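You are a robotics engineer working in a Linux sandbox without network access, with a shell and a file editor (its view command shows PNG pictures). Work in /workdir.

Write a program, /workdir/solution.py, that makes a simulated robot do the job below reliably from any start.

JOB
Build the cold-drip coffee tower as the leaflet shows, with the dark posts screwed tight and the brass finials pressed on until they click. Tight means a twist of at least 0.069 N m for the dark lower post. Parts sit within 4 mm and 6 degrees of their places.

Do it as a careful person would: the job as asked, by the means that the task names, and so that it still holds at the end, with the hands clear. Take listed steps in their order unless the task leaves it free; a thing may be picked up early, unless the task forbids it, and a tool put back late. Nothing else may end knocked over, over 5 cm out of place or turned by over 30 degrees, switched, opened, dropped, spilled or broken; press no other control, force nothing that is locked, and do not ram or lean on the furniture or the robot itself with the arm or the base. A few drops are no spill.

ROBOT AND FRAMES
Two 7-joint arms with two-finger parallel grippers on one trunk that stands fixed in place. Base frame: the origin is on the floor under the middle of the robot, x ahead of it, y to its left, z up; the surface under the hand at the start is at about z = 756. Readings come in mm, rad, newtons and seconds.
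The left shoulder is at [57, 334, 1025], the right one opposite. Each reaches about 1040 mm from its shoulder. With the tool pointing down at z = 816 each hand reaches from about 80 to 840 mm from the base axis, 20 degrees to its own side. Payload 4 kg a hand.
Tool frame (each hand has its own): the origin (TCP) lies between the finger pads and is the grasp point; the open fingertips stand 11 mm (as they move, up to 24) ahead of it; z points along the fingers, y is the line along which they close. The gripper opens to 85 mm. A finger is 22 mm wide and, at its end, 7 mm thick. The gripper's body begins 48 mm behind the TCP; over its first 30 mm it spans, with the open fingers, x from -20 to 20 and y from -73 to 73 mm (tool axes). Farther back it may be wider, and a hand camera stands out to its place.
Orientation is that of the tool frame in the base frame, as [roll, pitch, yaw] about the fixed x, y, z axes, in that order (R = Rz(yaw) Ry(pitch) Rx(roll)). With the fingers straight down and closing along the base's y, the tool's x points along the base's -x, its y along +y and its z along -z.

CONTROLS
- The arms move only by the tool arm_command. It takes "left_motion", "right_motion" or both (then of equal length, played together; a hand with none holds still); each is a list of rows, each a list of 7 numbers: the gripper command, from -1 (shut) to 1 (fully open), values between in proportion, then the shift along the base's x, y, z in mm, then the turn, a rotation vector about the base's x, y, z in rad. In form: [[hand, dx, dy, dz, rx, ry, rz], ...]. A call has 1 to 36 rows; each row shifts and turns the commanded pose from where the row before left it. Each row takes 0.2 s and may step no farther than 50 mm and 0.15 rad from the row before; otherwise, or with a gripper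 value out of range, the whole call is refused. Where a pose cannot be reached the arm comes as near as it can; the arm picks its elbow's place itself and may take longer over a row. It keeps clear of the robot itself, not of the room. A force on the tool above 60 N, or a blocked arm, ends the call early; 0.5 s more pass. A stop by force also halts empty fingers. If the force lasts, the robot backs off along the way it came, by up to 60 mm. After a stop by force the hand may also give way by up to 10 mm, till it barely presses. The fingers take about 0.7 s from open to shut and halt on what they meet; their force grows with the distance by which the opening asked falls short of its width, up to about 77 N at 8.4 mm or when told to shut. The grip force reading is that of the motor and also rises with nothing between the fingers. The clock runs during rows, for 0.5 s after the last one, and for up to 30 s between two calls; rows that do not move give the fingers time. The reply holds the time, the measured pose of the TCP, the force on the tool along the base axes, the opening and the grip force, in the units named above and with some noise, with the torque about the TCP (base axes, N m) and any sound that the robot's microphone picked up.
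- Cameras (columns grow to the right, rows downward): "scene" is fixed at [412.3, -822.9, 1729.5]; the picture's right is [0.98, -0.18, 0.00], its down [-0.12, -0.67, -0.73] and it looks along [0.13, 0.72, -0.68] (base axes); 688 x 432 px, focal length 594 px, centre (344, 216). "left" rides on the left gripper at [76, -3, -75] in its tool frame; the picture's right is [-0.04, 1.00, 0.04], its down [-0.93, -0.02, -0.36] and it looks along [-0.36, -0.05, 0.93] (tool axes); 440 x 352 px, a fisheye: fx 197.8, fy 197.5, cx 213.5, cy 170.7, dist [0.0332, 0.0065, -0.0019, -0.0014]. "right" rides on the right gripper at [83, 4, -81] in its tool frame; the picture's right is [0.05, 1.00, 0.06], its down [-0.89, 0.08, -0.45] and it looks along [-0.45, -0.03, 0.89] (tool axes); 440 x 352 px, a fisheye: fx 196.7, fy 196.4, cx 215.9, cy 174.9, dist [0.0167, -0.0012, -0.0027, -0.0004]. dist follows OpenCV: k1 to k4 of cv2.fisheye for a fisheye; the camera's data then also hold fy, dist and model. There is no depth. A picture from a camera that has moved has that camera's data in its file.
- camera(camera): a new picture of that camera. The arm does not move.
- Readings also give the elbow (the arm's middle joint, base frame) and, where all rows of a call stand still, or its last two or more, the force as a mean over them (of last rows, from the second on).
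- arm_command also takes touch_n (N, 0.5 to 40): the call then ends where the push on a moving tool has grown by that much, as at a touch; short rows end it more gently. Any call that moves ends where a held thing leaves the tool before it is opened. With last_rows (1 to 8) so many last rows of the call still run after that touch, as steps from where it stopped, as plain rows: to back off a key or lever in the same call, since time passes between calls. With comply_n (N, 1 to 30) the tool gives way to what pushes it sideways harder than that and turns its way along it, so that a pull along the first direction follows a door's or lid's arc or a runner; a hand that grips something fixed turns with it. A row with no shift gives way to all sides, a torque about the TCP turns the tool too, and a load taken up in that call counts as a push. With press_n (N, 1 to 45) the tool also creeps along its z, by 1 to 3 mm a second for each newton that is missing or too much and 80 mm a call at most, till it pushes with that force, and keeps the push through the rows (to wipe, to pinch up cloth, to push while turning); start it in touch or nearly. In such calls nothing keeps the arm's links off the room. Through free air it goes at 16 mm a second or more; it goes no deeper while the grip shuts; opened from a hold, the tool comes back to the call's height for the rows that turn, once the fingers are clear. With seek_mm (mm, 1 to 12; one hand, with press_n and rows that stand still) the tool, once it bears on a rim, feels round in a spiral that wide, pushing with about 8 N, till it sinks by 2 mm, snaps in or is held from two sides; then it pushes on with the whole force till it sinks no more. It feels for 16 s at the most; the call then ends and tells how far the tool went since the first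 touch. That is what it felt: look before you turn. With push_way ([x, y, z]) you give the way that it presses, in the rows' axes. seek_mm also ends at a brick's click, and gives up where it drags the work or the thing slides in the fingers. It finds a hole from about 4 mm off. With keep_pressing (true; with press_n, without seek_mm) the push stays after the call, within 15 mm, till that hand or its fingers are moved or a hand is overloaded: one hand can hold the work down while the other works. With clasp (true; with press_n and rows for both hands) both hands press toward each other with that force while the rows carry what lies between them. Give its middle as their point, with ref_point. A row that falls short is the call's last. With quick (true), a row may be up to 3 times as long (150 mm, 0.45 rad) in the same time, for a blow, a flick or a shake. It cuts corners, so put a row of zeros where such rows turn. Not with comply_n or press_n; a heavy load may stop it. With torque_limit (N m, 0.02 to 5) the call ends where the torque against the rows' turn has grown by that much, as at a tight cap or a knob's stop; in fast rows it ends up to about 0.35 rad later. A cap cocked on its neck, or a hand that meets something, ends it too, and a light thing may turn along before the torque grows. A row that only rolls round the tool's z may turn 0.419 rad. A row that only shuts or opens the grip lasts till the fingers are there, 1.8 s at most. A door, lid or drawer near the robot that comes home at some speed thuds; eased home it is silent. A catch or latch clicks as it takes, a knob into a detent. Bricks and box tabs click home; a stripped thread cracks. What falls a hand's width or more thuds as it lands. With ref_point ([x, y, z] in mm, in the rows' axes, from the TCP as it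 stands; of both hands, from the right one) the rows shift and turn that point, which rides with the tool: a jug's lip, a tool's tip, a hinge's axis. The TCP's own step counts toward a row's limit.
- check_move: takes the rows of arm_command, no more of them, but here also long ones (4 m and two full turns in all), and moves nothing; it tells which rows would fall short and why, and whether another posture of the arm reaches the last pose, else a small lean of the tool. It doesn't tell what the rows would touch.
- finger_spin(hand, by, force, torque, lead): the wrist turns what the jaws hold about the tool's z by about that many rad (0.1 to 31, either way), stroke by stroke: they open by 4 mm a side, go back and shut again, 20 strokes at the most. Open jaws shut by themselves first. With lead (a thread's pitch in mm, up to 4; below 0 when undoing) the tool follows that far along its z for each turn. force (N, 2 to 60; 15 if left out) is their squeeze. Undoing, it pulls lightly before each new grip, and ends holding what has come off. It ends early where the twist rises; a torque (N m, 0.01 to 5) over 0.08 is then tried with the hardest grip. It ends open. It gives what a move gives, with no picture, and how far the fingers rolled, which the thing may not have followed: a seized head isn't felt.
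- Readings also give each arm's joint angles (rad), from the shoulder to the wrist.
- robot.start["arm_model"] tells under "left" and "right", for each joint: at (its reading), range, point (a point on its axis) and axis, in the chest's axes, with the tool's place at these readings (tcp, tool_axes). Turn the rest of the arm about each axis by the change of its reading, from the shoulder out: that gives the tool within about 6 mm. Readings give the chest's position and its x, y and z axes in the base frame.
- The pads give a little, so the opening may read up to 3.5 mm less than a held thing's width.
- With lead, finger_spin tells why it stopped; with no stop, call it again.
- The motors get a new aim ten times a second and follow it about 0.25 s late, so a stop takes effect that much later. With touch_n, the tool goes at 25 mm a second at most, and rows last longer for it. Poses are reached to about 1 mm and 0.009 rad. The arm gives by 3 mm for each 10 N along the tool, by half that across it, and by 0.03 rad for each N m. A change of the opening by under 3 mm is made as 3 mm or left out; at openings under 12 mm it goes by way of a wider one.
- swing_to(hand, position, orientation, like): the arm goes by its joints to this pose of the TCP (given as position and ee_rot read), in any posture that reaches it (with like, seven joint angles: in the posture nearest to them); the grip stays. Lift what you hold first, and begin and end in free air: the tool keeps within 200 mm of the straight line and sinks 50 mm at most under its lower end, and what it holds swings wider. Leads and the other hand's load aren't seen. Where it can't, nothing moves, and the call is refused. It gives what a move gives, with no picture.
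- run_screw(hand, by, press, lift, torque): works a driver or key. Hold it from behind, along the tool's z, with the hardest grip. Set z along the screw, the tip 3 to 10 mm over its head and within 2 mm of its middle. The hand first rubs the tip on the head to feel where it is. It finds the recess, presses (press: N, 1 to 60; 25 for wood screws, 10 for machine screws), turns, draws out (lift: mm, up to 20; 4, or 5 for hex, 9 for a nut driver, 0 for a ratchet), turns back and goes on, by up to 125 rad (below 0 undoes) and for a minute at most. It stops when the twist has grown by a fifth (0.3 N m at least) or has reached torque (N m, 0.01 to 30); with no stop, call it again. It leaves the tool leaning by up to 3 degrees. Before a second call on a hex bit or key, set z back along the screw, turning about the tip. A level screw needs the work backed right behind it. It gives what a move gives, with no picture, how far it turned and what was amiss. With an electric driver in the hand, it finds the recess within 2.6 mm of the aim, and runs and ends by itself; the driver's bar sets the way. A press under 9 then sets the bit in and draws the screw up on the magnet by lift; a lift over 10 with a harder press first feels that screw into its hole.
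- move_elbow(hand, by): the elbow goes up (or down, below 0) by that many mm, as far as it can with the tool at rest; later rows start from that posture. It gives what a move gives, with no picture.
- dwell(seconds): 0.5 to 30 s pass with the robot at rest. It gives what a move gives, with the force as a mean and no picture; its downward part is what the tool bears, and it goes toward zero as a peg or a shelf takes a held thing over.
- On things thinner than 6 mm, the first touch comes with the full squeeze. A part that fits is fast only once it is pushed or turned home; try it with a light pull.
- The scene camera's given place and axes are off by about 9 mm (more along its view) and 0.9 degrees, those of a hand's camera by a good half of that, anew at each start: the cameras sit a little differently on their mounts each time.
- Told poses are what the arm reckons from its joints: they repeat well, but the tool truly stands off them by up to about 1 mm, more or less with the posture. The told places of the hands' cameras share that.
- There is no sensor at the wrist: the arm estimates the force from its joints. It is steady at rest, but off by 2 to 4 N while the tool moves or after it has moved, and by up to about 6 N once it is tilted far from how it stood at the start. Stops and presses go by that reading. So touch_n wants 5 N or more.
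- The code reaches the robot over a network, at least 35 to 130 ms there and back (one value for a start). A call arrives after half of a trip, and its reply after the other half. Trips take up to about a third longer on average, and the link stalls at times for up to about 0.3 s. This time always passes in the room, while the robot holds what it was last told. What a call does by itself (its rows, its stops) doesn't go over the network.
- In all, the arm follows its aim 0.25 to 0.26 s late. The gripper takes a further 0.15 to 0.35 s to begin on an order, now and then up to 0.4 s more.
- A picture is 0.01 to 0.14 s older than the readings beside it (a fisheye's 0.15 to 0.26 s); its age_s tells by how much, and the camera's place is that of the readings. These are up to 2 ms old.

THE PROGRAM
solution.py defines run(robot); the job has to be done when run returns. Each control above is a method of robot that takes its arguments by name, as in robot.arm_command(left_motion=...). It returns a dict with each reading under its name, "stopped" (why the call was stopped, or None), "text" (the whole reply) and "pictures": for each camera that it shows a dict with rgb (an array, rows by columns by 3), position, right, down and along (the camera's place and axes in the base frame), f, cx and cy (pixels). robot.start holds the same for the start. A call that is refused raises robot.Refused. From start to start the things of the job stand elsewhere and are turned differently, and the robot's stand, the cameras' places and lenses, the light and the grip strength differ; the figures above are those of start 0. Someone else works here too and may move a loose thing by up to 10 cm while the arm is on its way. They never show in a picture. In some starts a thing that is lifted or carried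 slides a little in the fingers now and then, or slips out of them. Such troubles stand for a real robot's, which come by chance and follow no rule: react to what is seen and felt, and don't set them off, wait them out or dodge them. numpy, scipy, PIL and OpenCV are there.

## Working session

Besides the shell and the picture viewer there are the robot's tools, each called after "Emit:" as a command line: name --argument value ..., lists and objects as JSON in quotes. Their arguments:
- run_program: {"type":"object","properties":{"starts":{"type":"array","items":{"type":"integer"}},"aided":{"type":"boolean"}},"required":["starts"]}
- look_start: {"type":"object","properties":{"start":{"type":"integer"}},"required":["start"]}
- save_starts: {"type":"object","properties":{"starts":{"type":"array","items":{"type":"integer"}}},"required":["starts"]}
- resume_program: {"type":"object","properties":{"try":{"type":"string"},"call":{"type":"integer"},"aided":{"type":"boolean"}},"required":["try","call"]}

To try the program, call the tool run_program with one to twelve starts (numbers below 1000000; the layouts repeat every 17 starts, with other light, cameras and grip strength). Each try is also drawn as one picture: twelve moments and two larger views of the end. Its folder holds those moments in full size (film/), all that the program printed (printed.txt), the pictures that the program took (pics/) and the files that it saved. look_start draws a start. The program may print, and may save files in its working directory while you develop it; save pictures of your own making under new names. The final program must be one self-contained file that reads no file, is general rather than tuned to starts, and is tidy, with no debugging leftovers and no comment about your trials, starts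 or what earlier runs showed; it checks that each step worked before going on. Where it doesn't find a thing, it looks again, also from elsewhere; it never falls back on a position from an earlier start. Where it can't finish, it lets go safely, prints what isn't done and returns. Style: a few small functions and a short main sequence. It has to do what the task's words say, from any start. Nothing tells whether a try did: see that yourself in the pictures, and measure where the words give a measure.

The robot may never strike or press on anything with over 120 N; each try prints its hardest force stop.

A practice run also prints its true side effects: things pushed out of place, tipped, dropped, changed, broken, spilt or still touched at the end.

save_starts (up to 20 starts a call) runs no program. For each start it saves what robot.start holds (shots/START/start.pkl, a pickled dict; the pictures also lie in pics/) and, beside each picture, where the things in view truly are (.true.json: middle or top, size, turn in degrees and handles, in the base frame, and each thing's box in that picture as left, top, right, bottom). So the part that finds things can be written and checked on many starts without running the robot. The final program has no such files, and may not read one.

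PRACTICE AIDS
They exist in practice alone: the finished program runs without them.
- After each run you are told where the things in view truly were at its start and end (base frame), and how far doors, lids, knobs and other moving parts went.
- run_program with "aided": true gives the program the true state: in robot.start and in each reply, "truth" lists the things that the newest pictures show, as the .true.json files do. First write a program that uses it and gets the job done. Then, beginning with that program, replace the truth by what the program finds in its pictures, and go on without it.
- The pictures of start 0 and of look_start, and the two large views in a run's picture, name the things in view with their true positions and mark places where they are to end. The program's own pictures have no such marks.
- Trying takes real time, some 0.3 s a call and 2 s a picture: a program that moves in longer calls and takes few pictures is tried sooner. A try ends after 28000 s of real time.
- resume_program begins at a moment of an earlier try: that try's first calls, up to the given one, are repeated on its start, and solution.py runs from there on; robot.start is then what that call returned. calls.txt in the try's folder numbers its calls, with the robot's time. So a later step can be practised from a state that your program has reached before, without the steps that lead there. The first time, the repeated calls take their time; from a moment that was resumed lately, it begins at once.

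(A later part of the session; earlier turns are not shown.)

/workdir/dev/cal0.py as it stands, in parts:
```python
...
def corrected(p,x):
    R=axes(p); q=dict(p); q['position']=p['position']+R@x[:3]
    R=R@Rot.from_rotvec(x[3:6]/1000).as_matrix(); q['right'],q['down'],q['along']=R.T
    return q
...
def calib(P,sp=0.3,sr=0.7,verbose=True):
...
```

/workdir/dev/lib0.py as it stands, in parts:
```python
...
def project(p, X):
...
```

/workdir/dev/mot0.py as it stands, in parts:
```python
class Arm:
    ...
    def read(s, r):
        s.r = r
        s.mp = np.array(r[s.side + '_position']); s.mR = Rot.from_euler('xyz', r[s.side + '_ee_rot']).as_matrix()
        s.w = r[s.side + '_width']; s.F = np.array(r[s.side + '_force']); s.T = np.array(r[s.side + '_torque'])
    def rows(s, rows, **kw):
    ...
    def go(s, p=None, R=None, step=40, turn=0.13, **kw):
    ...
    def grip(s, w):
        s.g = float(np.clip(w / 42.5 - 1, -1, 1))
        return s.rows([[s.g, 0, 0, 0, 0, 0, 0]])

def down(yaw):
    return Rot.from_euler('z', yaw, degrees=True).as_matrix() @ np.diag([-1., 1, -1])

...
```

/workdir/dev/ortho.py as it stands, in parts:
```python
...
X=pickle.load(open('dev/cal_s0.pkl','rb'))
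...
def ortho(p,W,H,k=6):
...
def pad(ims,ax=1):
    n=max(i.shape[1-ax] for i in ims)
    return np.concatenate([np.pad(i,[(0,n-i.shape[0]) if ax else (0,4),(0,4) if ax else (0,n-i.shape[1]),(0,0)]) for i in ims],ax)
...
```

View /workdir/dev/a.png

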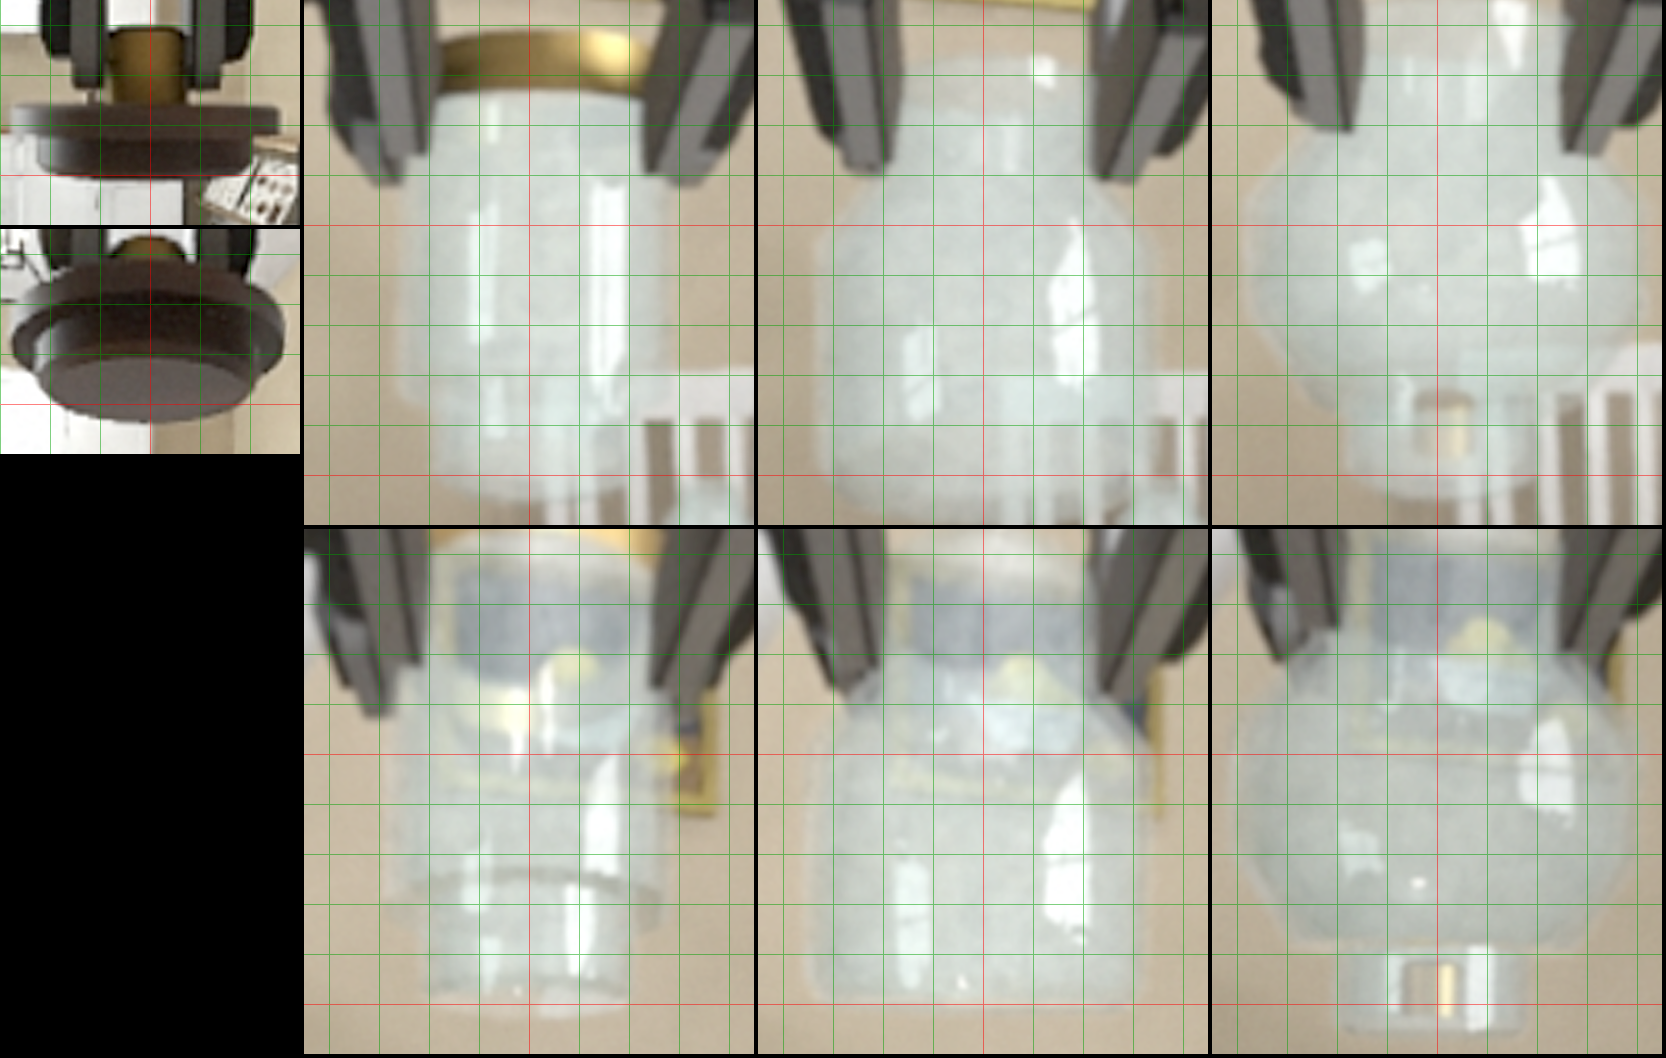

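View /workdir/dev/b.png

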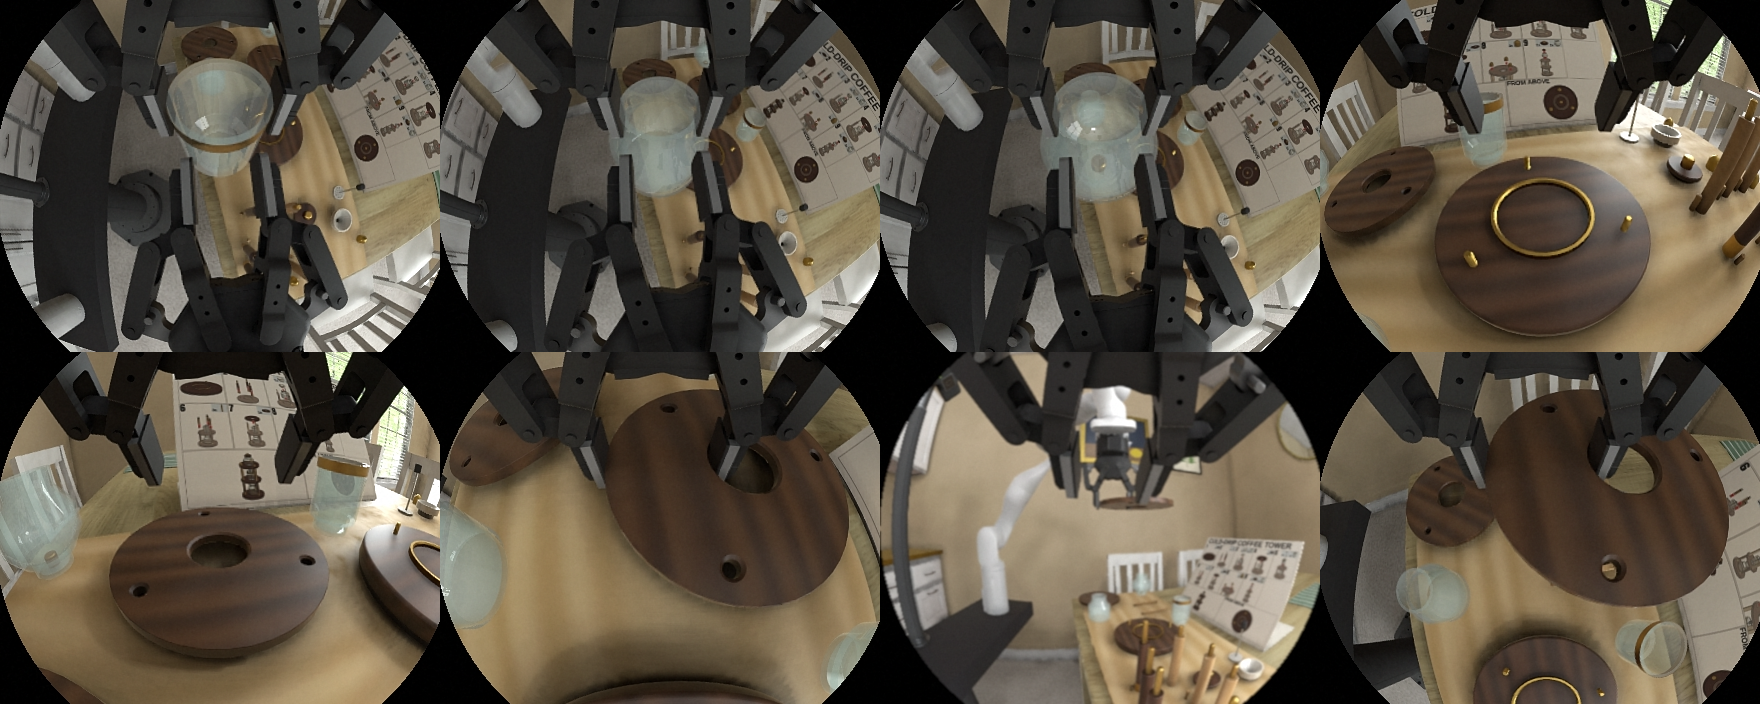

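```bash
cd /workdir
mkdir -p src && cat > dev/t.py <<'EOF'
from ortho import *
P=pickle.load(open('runs/007_start0/pics.pkl','rb'))
P5=pickle.load(open('runs/005_start0/pics.pkl','rb'))
x=calib(P5[:8]+P[12:22]); X['left']=x; pickle.dump(X,open('dev/cal_s0.pkl','wb'))
out=[]
for i in (13,12,14):
  for a in (12,132,252):
    p=dict(P[i]); p['ax']=np.array([0,0,1.]); p['foot']=np.array([593+67*np.cos(np.radians(a)),133+67*np.sin(np.radians(a)),768+10*S])
    out.append(ortho(p,12,35,8))
o2=[]
for i in (21,20,19):
  for a in (12,132,252):
    p=corrected(P[i],x); c=np.array([645+67*np.cos(np.radians(a)),338+67*np.sin(np.radians(a)),790])
    yy,xx=np.mgrid[-12:12:1/8,-12:12:1/8]
    uv=project(p,c+S*np.stack([xx,yy,0*xx],-1)).astype(np.float32)
    im=cv2.remap(p['rgb'],uv[...,0],uv[...,1],cv2.INTER_CUBIC); o2.append((255*(im/255.)**.6).astype(np.uint8))
sc=cv2.imread(sorted(__import__('glob').glob('runs/007_start0/pics/*scene.png'))[-1])[:,:,::-1]
cv2.imwrite('dev/a.png',pad([pad(out),pad(o2),pad([cv2.resize(sc[110:260,260:430],None,fx=3,fy=3,interpolation=cv2.INTER_CUBIC),cv2.resize(P[24]['rgb'][::-1,::-1][230:330,190:340],None,fx=4.5,fy=4.5,interpolation=cv2.INTER_CUBIC),P[23]['rgb'][::-1,::-1]])],0)[:,:,::-1])
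EOF
python3 dev/t.py
```

```text
5550 3137 0.7077980848336883 [ 4.86  0.95 -4.2   2.54  9.91  1.71]
5550 3157 0.674409277099551 [ 4.83  1.11 -4.2   3.08  9.84  2.39] [0.09 0.15 0.3  0.26 0.29 0.56]
[0.21 0.25 0.28 0.52 0.56 0.45]
base cam h 125.25339754843435 dist 161.6774847024424
base cam h 125.25339754843435 dist 71.51487092090633
base cam h 125.25339754843435 dist 102.0777238077238
base cam h 171.76819318409252 dist 132.99597120275192
base cam h 171.76819318409252 dist 51.613471216592444
base cam h 171.76819318409252 dist 81.9568679597323
base cam h 171.76989692405158 dist 97.20370129522445
base cam h 171.76989692405158 dist 128.6628255863906
base cam h 171.76989692405158 dist 32.2503597224474
```

View /workdir/dev/a.png

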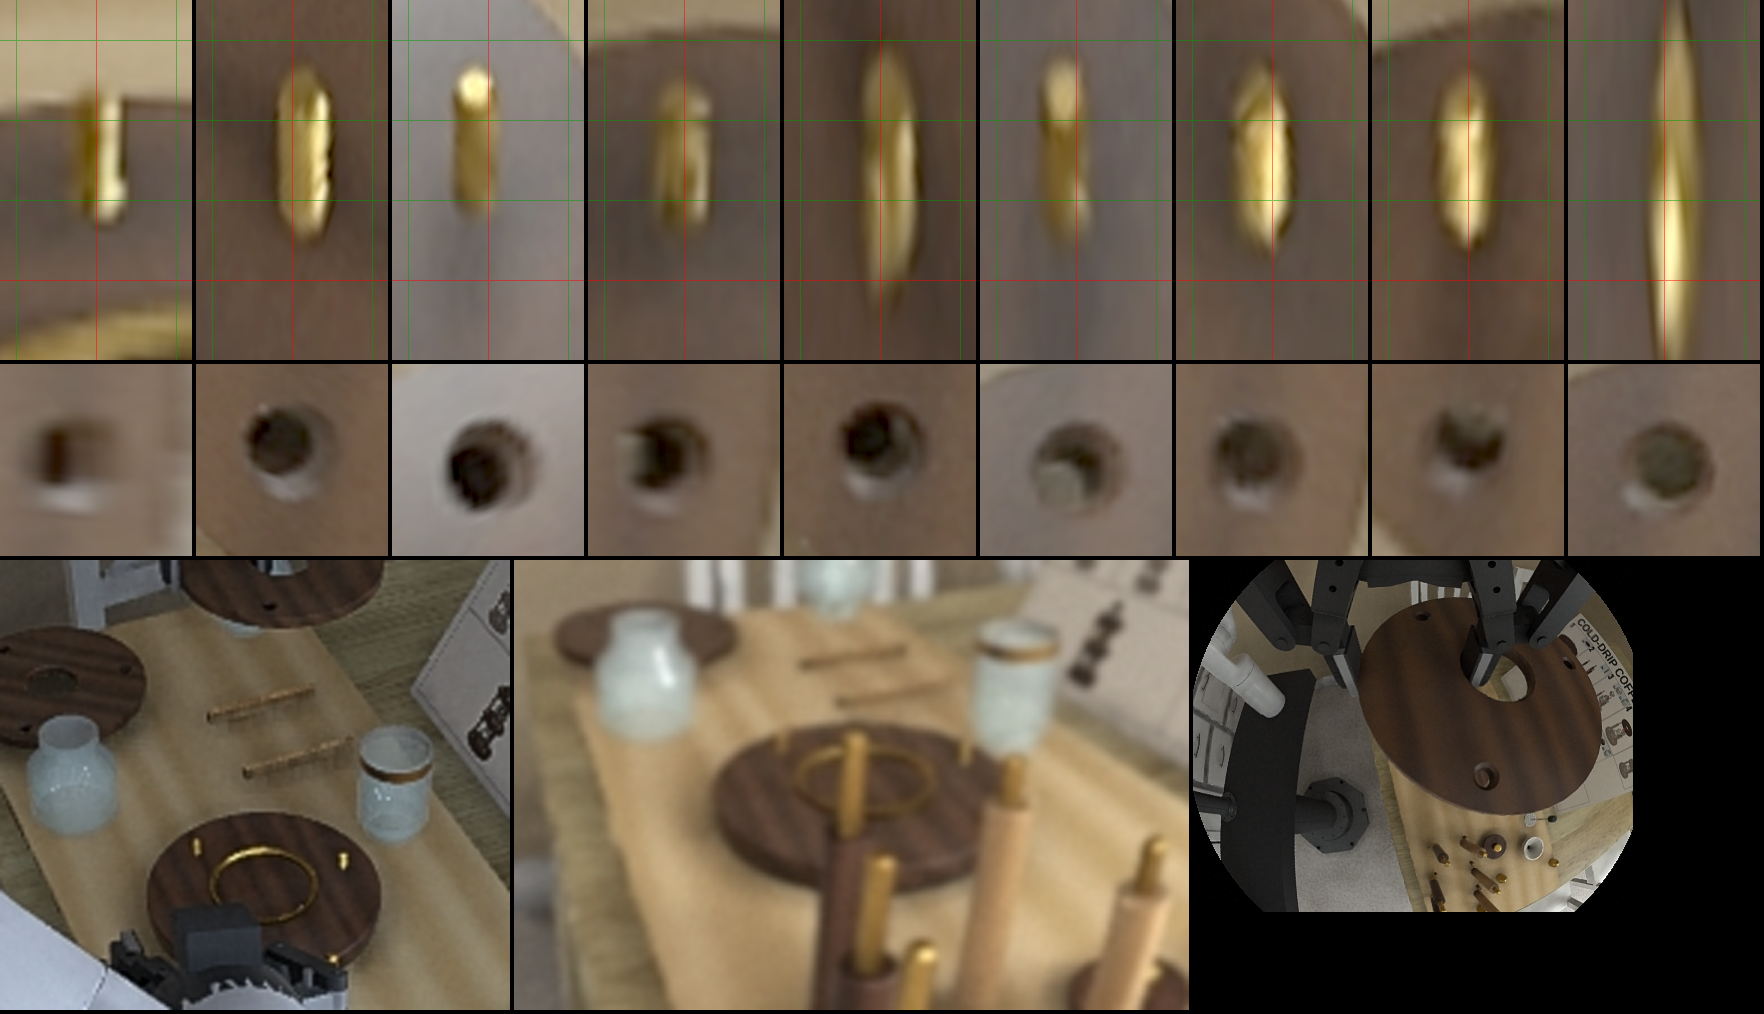

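```bash
cd /workdir
cat >> dev/mot0.py <<'EOF'

def pose(yaw, tilt):
    return down(yaw) @ Rot.from_euler('y', tilt, degrees=True).as_matrix()
def extra(r):
    return [l for l in r['text'].split('\n') if not l.startswith(('left_', 'right_', 'chest', 'time'))]
def truth(r, name):
    return [(t['centre'], t['yaw'], t['tilt'], t['foot_top_z']) for t in r['truth'] if name in t['name']]
def exact(A, p, R, n=3, lever=np.zeros(3)):
    A.go(p, R, step=15)
    for i in range(n):
        e = np.array(p) - A.mp; w = Rot.from_matrix(R @ A.mR.T).as_rotvec()
        if n > 3: print('  err', e.round(2), (w * 1000).round(1))
        if np.linalg.norm(e) < .25 and np.linalg.norm(w) < .002: break
        A.rows([[A.g, *e, *w]])
def rep(A, tag, r):
    A.read(r); print(tag, r['time'], A.mp, r[A.side + '_ee_rot'], 'F', A.F, 'T', A.T, A.w, r[A.side + '_gripper_force'], extra(r))
EOF
cat dev/lib0.py dev/mot0.py > solution.py; cat >> solution.py <<'EOF'

def run(robot):
    L, Rr = Arm(robot, 'left'), Arm(robot, 'right')
    Rr.go([350, -500, 1100])
    R = pose(90, 0)
    L.go([543, -53, 1000], R); L.grip(40); exact(L, [543, -53, 768 + 112], R, 5); L.grip(10)
    L.go([543, -53, 900], step=5); L.go([543, -53, 960])
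    a = np.radians(252); s = np.array([593 + 67.5 * np.cos(a), 133 + 67.5 * np.sin(a)])
    L.go([*s, 960]); exact(L, [*s, 804 + 112 + 4], R, 5); rep(L, 'above', L.r)
    robot.camera(camera='left')
    for i in range(6):
        r = L.rows([[L.g, 0, 0, -1.5, 0, 0, 0]]); rep(L, 'dn', r)
        if L.F[2] > 6: break
    print(truth(r, 'dark'), truth(r, 'base'))
    r = L.go(L.p - [0, 0, 12], step=1.5, touch_n=6); rep(L, 'touch', r)
    print(truth(r, 'dark'), truth(r, 'base'))
    for i in range(4):
        r = robot.finger_spin(hand='left', by=6.3 if i < 2 else 31, force=20, torque=0.12, lead=1.25); rep(L, 'spin', r)
        print(truth(r, 'dark'), truth(r, 'base'))
    robot.camera(camera='left')
    L.p, L.R = L.mp, L.mR; L.grip(40); L.go(L.p + [0, 0, 100])
EOF
```

```text
(no output)
```

Emit:
run_program --starts '[0]' --aided true

```text
start 0: the program ran to its end; ended at 201 s after 34 calls; force stops 0; side effects: none; picture: runs/008_start0/film.png
truly, at the start (base frame, mm): tower base middle [593.0, 133.0, 786.0], turned -78.0 degrees; pale upper post middle [604.0, -50.0, 835.0], turned -129.0 degrees; pale upper post middle [626.0, -118.0, 835.0], turned 119.0 degrees; pale upper post middle [631.0, -172.0, 835.0], turned -73.0 degrees; round shelf middle [645.0, 338.0, 785.0], turned -78.0 degrees; round shelf middle [459.0, 419.0, 785.0], turned 155.0 degrees; small glass carafe middle [467.0, 268.0, 809.0], turned -78.0 degrees; china funnel middle [761.0, -85.0, 781.0], turned -117.0 degrees; glass brew chamber middle [709.0, 203.0, 810.0], turned -100.0 degrees; lift-out filter middle [770.0, -18.0, 817.0], turned 135.0 degrees; glass water globe middle [646.0, 499.0, 815.0], turned -78.0 degrees; globe lid middle [670.0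, -66.0, 783.0], turned -101.0 degrees; dark lower post middle [543.0, -53.0, 843.0], turned 112.0 degrees; brass finial middle [829.0, -139.0, 780.0], turned 96.0 degrees; dark lower post middle [535.0, -127.0, 843.0], turned 48.0 degrees; brass finial middle [685.0, -143.0, 780.0], turned -178.0 degrees
truly, at the end (base frame, mm): tower base middle [593.0, 133.0, 786.0], turned -78.0 degrees; pale upper post middle [604.0, -50.0, 835.0], turned -129.0 degrees; pale upper post middle [626.0, -118.0, 835.0], turned 119.0 degrees; pale upper post middle [631.0, -172.0, 835.0], turned -73.0 degrees; round shelf middle [645.0, 338.0, 785.0], turned -78.0 degrees; round shelf middle [459.0, 419.0, 785.0], turned 155.0 degrees; small glass carafe middle [467.0, 268.0, 809.0], turned -78.0 degrees; china funnel middle [761.0, -85.0, 781.0], turned -117.0 degrees; glass brew chamber middle [709.0, 203.0, 810.0], turned -100.0 degrees; lift-out filter middle [770.0, -18.0, 817.0], turned 135.0 degrees; glass water globe middle [646.0, 499.0, 815.0], turned -78.0 degrees; globe lid middle [670.0, -66.0, 783.0], turned -101.0 degrees; dark lower post middle [573.0, 71.0, 865.0], turned 65.0 degrees; brass finial middle [829.0, -139.0, 780.0], turned 96.0 degrees; dark lower post middle [535.0, -127.0, 843.0], turned 48.0 degrees; brass finial middle [685.0, -143.0, 780.0], turned -178.0 degrees
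left_width: 17.5
left_gripper_force: 45.7
left_joint angles: [0.18, 0.813, -0.609, 1.19, 0.45, 1.269, 0.799]
left_elbow: [359.0, 281.8, 1316.9]
right_position: [351.0, -499.0, 1099.9]
right_ee_rot: [3.141, -0.002, -3.142]
right_force: [-1.3, -0.8, -0.5]
right_torque: [-0.04, -0.3, 0.12]
right_width: 85.1
right_gripper_force: 0.0
right_joint angles: [-1.613, 0.513, -1.696, 1.599, 0.51, 1.611, 3.06]
right_elbow: [39.0, -529.9, 1395.2]
left joints allow a turn about the tool's z of: [2.618, -4.712]
chest position: [0.1, -0.2, 1024.7]
chest axes: [[1.0, 0.0, 0.0], [0.0, 1.0, 0.0], [0.0, 0.0, 1.0]]
stopped in row 4 (left hand): the force on the tool changed by as much as was asked; the commanded pose now lies on the row's line, as far along as the tool got
touch 33.3 [571.   68.  916.4] [3.142, 0.0, -1.569] F [-1.5 -1.2  0.1] T [ 0.12 -0.29  0.1 ] 17.5 45.7 ["left joints allow a turn about the tool's z of: [2.618, -4.712]", "stopped in row 4 (left hand): the force on the tool changed by as much as was asked; the commanded pose now lies on the row's line, as far along as the tool got"]
[([571.0, 68.0, 879.0], 112.0, 0, [804.0, 955.0]), ([535.0, -127.0, 843.0], 48.0, 0, [768.0, 919.0])] [([593.0, 133.0, 786.0], -78.0, 0, [768.0, 804.0])]
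spin 66.0 [573.4  71.4 913.9] [3.14, -0.001, -1.59] F [ 0.5 -1.  -0.8] T [-0.11 -0.03  0.05] 25.7 0.1 ['fingers rolled: 6.301', 'strokes: 4']
[([573.0, 71.0, 869.0], 103.0, 0, [794.0, 945.0]), ([535.0, -127.0, 843.0], 48.0, 0, [768.0, 919.0])] [([593.0, 133.0, 786.0], -78.0, 0, [768.0, 804.0])]
spin 98.7 [573.3  71.  913.3] [3.138, -0.007, -1.606] F [0.2 0.  0.9] T [-0.16  0.02  0.09] 25.7 0.0 ['fingers rolled: 6.301', 'strokes: 4']
[([573.0, 71.0, 868.0], 102.0, 0, [793.0, 944.0]), ([535.0, -128.0, 843.0], 48.0, 0, [768.0, 919.0])] [([593.0, 133.0, 786.0], -78.0, 0, [768.0, 804.0])]
spin 160.8 [573.2  71.  911.3] [3.14, -0.012, 2.578] F [-0.4 -1.   1.2] T [-0.04 -0.09  0.11] 25.7 0.0 ['fingers rolled: 14.661', 'strokes: 6']
[([573.0, 71.0, 866.0], -17.0, 0, [791.0, 942.0]), ([535.0, -127.0, 843.0], 48.0, 0, [768.0, 919.0])] [([593.0, 133.0, 786.0], -78.0, 0, [768.0, 804.0])]
spin 199.0 [573.1  71.5 911.3] [3.14, 0.019, -1.342] F [-0.5  0.3 -0.1] T [-0.19 -0.17  0.14] 25.7 0.0 ['fingers rolled: 4.712', 'strokes: 4', 'stopped: the twist at the wrist rose to the torque asked for']
[([573.0, 71.0, 865.0], 65.0, 0, [790.0, 941.0]), ([535.0, -127.0, 843.0], 48.0, 0, [768.0, 919.0])] [([593.0, 133.0, 786.0], -78.0, 0, [768.0, 804.0])]
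```

```bash
cd /workdir; cat $(ls -d runs/* | tail -1)/printed.txt
```

```text
  err [-0.8  0.2 -0.4] [-2.  -0.4 -3.8]
  err [ 0.  -0.2 -0.6] [ 7.  -1.6  5.2]
  err [ 0.6 -0.3  0.5] [-5.   1.6 -4.8]
  err [-0.2  0.7  0.1] [3.  0.6 5.2]
  err [ 0.7 -0.5  0. ] [-2.  -0.6 -3.8]
  err [-0.26 -0.5  -0.6 ] [ 0.  -0.4 -1.8]
  err [ 0.04  0.6  -0.9 ] [ 0.  -0.4 -1.8]
  err [-0.06 -0.2   1.1 ] [ 0.  -0.4 -1.8]
  err [-0.26  0.   -0.2 ] [ 0.  -0.4 -1.8]
  err [-0.26 -0.2  -0.2 ] [2.  0.4 7.2]
above 27.2 [571.   68.1 920. ] [3.142, 0.0, -1.569] F [-1.3 -0.9 -0.4] T [ 0.09 -0.4   0.01] 17.5 45.3 ["left joints allow a turn about the tool's z of: [2.618, -4.712]"]
dn 28.0 [571.2  68.2 919. ] [3.142, 0.0, -1.569] F [-1.3 -0.7 -0.5] T [-0.03 -0.26  0.14] 17.5 45.7 ["left joints allow a turn about the tool's z of: [2.618, -4.712]"]
dn 28.8 [571.3  68.3 917.2] [3.142, 0.0, -1.569] F [-1.1 -0.9 -0.7] T [ 0.04 -0.27  0.17] 17.5 45.7 ["left joints allow a turn about the tool's z of: [2.618, -4.712]"]
dn 29.6 [571.1  68.  916.4] [3.142, -0.002, -1.569] F [-1.2 -1.3  0.4] T [ 0.02 -0.23  0.17] 17.5 45.8 ["left joints allow a turn about the tool's z of: [2.618, -4.712]"]
SHORT [-0.34811728 -0.6221109   3.2       ] : [[1.0, 0.0, 0.0001], [0.0, 1.0, 0.0], [-0.0001, 0.0, 1.0]]
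dn 30.4 [571.   67.9 916.4] [3.142, 0.0, -1.569] F [-1.8 -1.2  3.1] T [ 0.09 -0.19  0.18] 17.5 45.8 ["left joints allow a turn about the tool's z of: [2.618, -4.712]"]
dn 31.1 [571.   67.9 916.4] [3.142, 0.0, -1.569] F [-2.2 -1.1  4.7] T [ 0.11 -0.17  0.18] 17.5 45.5 ["left joints allow a turn about the tool's z of: [2.618, -4.712]"]
SHORT [0.1 0.2 3. ] : [[1.0, 0.0, 0.0002], [0.0, 1.0, 0.0], [-0.0002, 0.0, 1.0]]
dn 31.9 [571.1  68.1 916.4] [3.142, -0.002, -1.569] F [-2.8 -1.1  7.5] T [ 0.06 -0.1   0.18] 17.5 45.5 ["left joints allow a turn about the tool's z of: [2.618, -4.712]"]
[([571.0, 68.0, 879.0], 112.0, 0, [804.0, 955.0]), ([535.0, -127.0, 843.0], 48.0, 0, [768.0, 919.0])] [([593.0, 133.0, 786.0], -78.0, 0, [768.0, 804.0])]
STOP time: 33.3
left_position: [571.0, 68.0, 916.4]
left_ee_rot: [3.142, 0.0, -1.569]
left_force: [-1.5, -1.2, 0.1]
left_torque: [0.12, -0.29, 0.1]
left_width: 17.5
left_gripper_force: 45.7
left_joint angles: [0.18, 0.813, -0.609, 1.19, 0.45, 1.269, 0.799]
left_elbow: [359.0, 281.8, 1316.9]
right_position: [351.0, -499.0, 1099.9]
right_ee_rot: [3.141, -0.002, -3.142]
right_force: [-1.3, -0.8, -0.5]
right_torque: [-0.04, -0.3, 0.12]
right_width: 85.1
right_gripper_force: 0.0
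right_joint angles: [-1.613, 0.513, -1.696, 1.599, 0.51, 1.611, 3.06]
right_elbow: [39.0, -529.9, 1395.2]
left joints allow a turn about the tool's z of: [2.618, -4.712]
chest position: [0.1, -0.2, 1024.7]
chest axes: [[1.0, 0.0, 0.0], [0.0, 1.0, 0.0], [0.0, 0.0, 1.0]]
stopped in row 4 (left hand): the force on the tool changed by as much as was asked; the commanded pose now lies on the row's line, as far along as the tool got
touch 33.3 [571.   68.  916.4] [3.142, 0.0, -1.569] F [-1.5 -1.2  0.1] T [ 0.12 -0.29  0.1 ] 17.5 45.7 ["left joints allow a turn about the tool's z of: [2.618, -4.712]", "stopped in row 4 (left hand): the force on the tool changed by as much as was asked; the commanded pose now lies on the row's line, as far along as the tool got"]
[([571.0, 68.0, 879.0], 112.0, 0, [804.0, 955.0]), ([535.0, -127.0, 843.0], 48.0, 0, [768.0, 919.0])] [([593.0, 133.0, 786.0], -78.0, 0, [768.0, 804.0])]
spin 66.0 [573.4  71.4 913.9] [3.14, -0.001, -1.59] F [ 0.5 -1.  -0.8] T [-0.11 -0.03  0.05] 25.7 0.1 ['fingers rolled: 6.301', 'strokes: 4']
[([573.0, 71.0, 869.0], 103.0, 0, [794.0, 945.0]), ([535.0, -127.0, 843.0], 48.0, 0, [768.0, 919.0])] [([593.0, 133.0, 786.0], -78.0, 0, [768.0, 804.0])]
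spin 98.7 [573.3  71.  913.3] [3.138, -0.007, -1.606] F [0.2 0.  0.9] T [-0.16  0.02  0.09] 25.7 0.0 ['fingers rolled: 6.301', 'strokes: 4']
[([573.0, 71.0, 868.0], 102.0, 0, [793.0, 944.0]), ([535.0, -128.0, 843.0], 48.0, 0, [768.0, 919.0])] [([593.0, 133.0, 786.0], -78.0, 0, [768.0, 804.0])]
spin 160.8 [573.2  71.  911.3] [3.14, -0.012, 2.578] F [-0.4 -1.   1.2] T [-0.04 -0.09  0.11] 25.7 0.0 ['fingers rolled: 14.661', 'strokes: 6']
[([573.0, 71.0, 866.0], -17.0, 0, [791.0, 942.0]), ([535.0, -127.0, 843.0], 48.0, 0, [768.0, 919.0])] [([593.0, 133.0, 786.0], -78.0, 0, [768.0, 804.0])]
spin 199.0 [573.1  71.5 911.3] [3.14, 0.019, -1.342] F [-0.5  0.3 -0.1] T [-0.19 -0.17  0.14] 25.7 0.0 ['fingers rolled: 4.712', 'strokes: 4', 'stopped: the twist at the wrist rose to the torque asked for']
[([573.0, 71.0, 865.0], 65.0, 0, [790.0, 941.0]), ([535.0, -127.0, 843.0], 48.0, 0, [768.0, 919.0])] [([593.0, 133.0, 786.0], -78.0, 0, [768.0, 804.0])]
```

```bash
cd /workdir
cat dev/lib0.py dev/mot0.py > solution.py; cat >> solution.py <<'EOF'

def run(robot):
    L, Rr = Arm(robot, 'left'), Arm(robot, 'right')
    pics = []
    def snap(A, tag='', **kw):
        r0 = robot.dwell(seconds=0.5)
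        r = robot.camera(camera=A.side)
        p = r['pictures'][A.side]; p['side'] = A.side; p['tag'] = tag; p.update(kw)
        p['r'] = {k: v for k, v in r0.items() if k not in ('pictures', 'text')}
        pics.append(p)
    b = [t for t in robot.start['truth'] if 'base' in t['name']][0]
    B = Rot.from_euler('z', b['yaw'] + 90, degrees=True).as_matrix(); O = np.array([*b['centre'][:2], b['foot_top_z'][0]])
    Rr.go([380, -480, 1150], pose(-80, 0))
    for A, sg in ((L, 1), (Rr, -1)):
        for x, y, z, yaw, t in [(500, 230, 1030, 10, 0), (540, 100, 1000, 10, -30), (540, 120, 1000, 90, -10), (600, 150, 1000, 170, 30), (580, 230, 1000, 180, 0), (540, 250, 1000, 270, -10)]:
            A.go([x, y * sg, z], pose(yaw * sg, t)); snap(A, 'cal')
        for u, v, h, yaw, t in [(20, 270, 240, 260, 0), (70, 250, 230, 180, 15), (20, 220, 230, 100, 0), (-20, 270, 230, 20, -10)]:
            A.go(O + B @ [u, v * sg, h], pose(yaw * sg, t)); snap(A, 'sur')
        A.go([380, 480 * sg, 1150], pose(90 * sg, 0))
    p = robot.camera(camera='scene')['pictures']['scene']
    pickle.dump(dict(pics=pics, scene=p, start=robot.start), open('pics.pkl', 'wb'))
    if abs(b['centre'][0] - 593) < 1:
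        L.go([570, 70, 1000], pose(120, 0))
        for k, st in ((1, .25), (2, .25), (3, .25), (4, .002), (6, .002)):
            out = []
            p0, R0 = L.mp, L.mR
            for i in range(12):
                row = [1, 0, 0, 0, 0, 0, 0]; row[k] = st * (1 if i < 8 else -1)
                L.rows([row]); out.append(np.r_[L.mp - p0, 1000 * Rot.from_matrix(L.mR @ R0.T).as_rotvec()])
            print(k); print(np.array(out).T.round(1))
EOF
```

```text
(no output)
```

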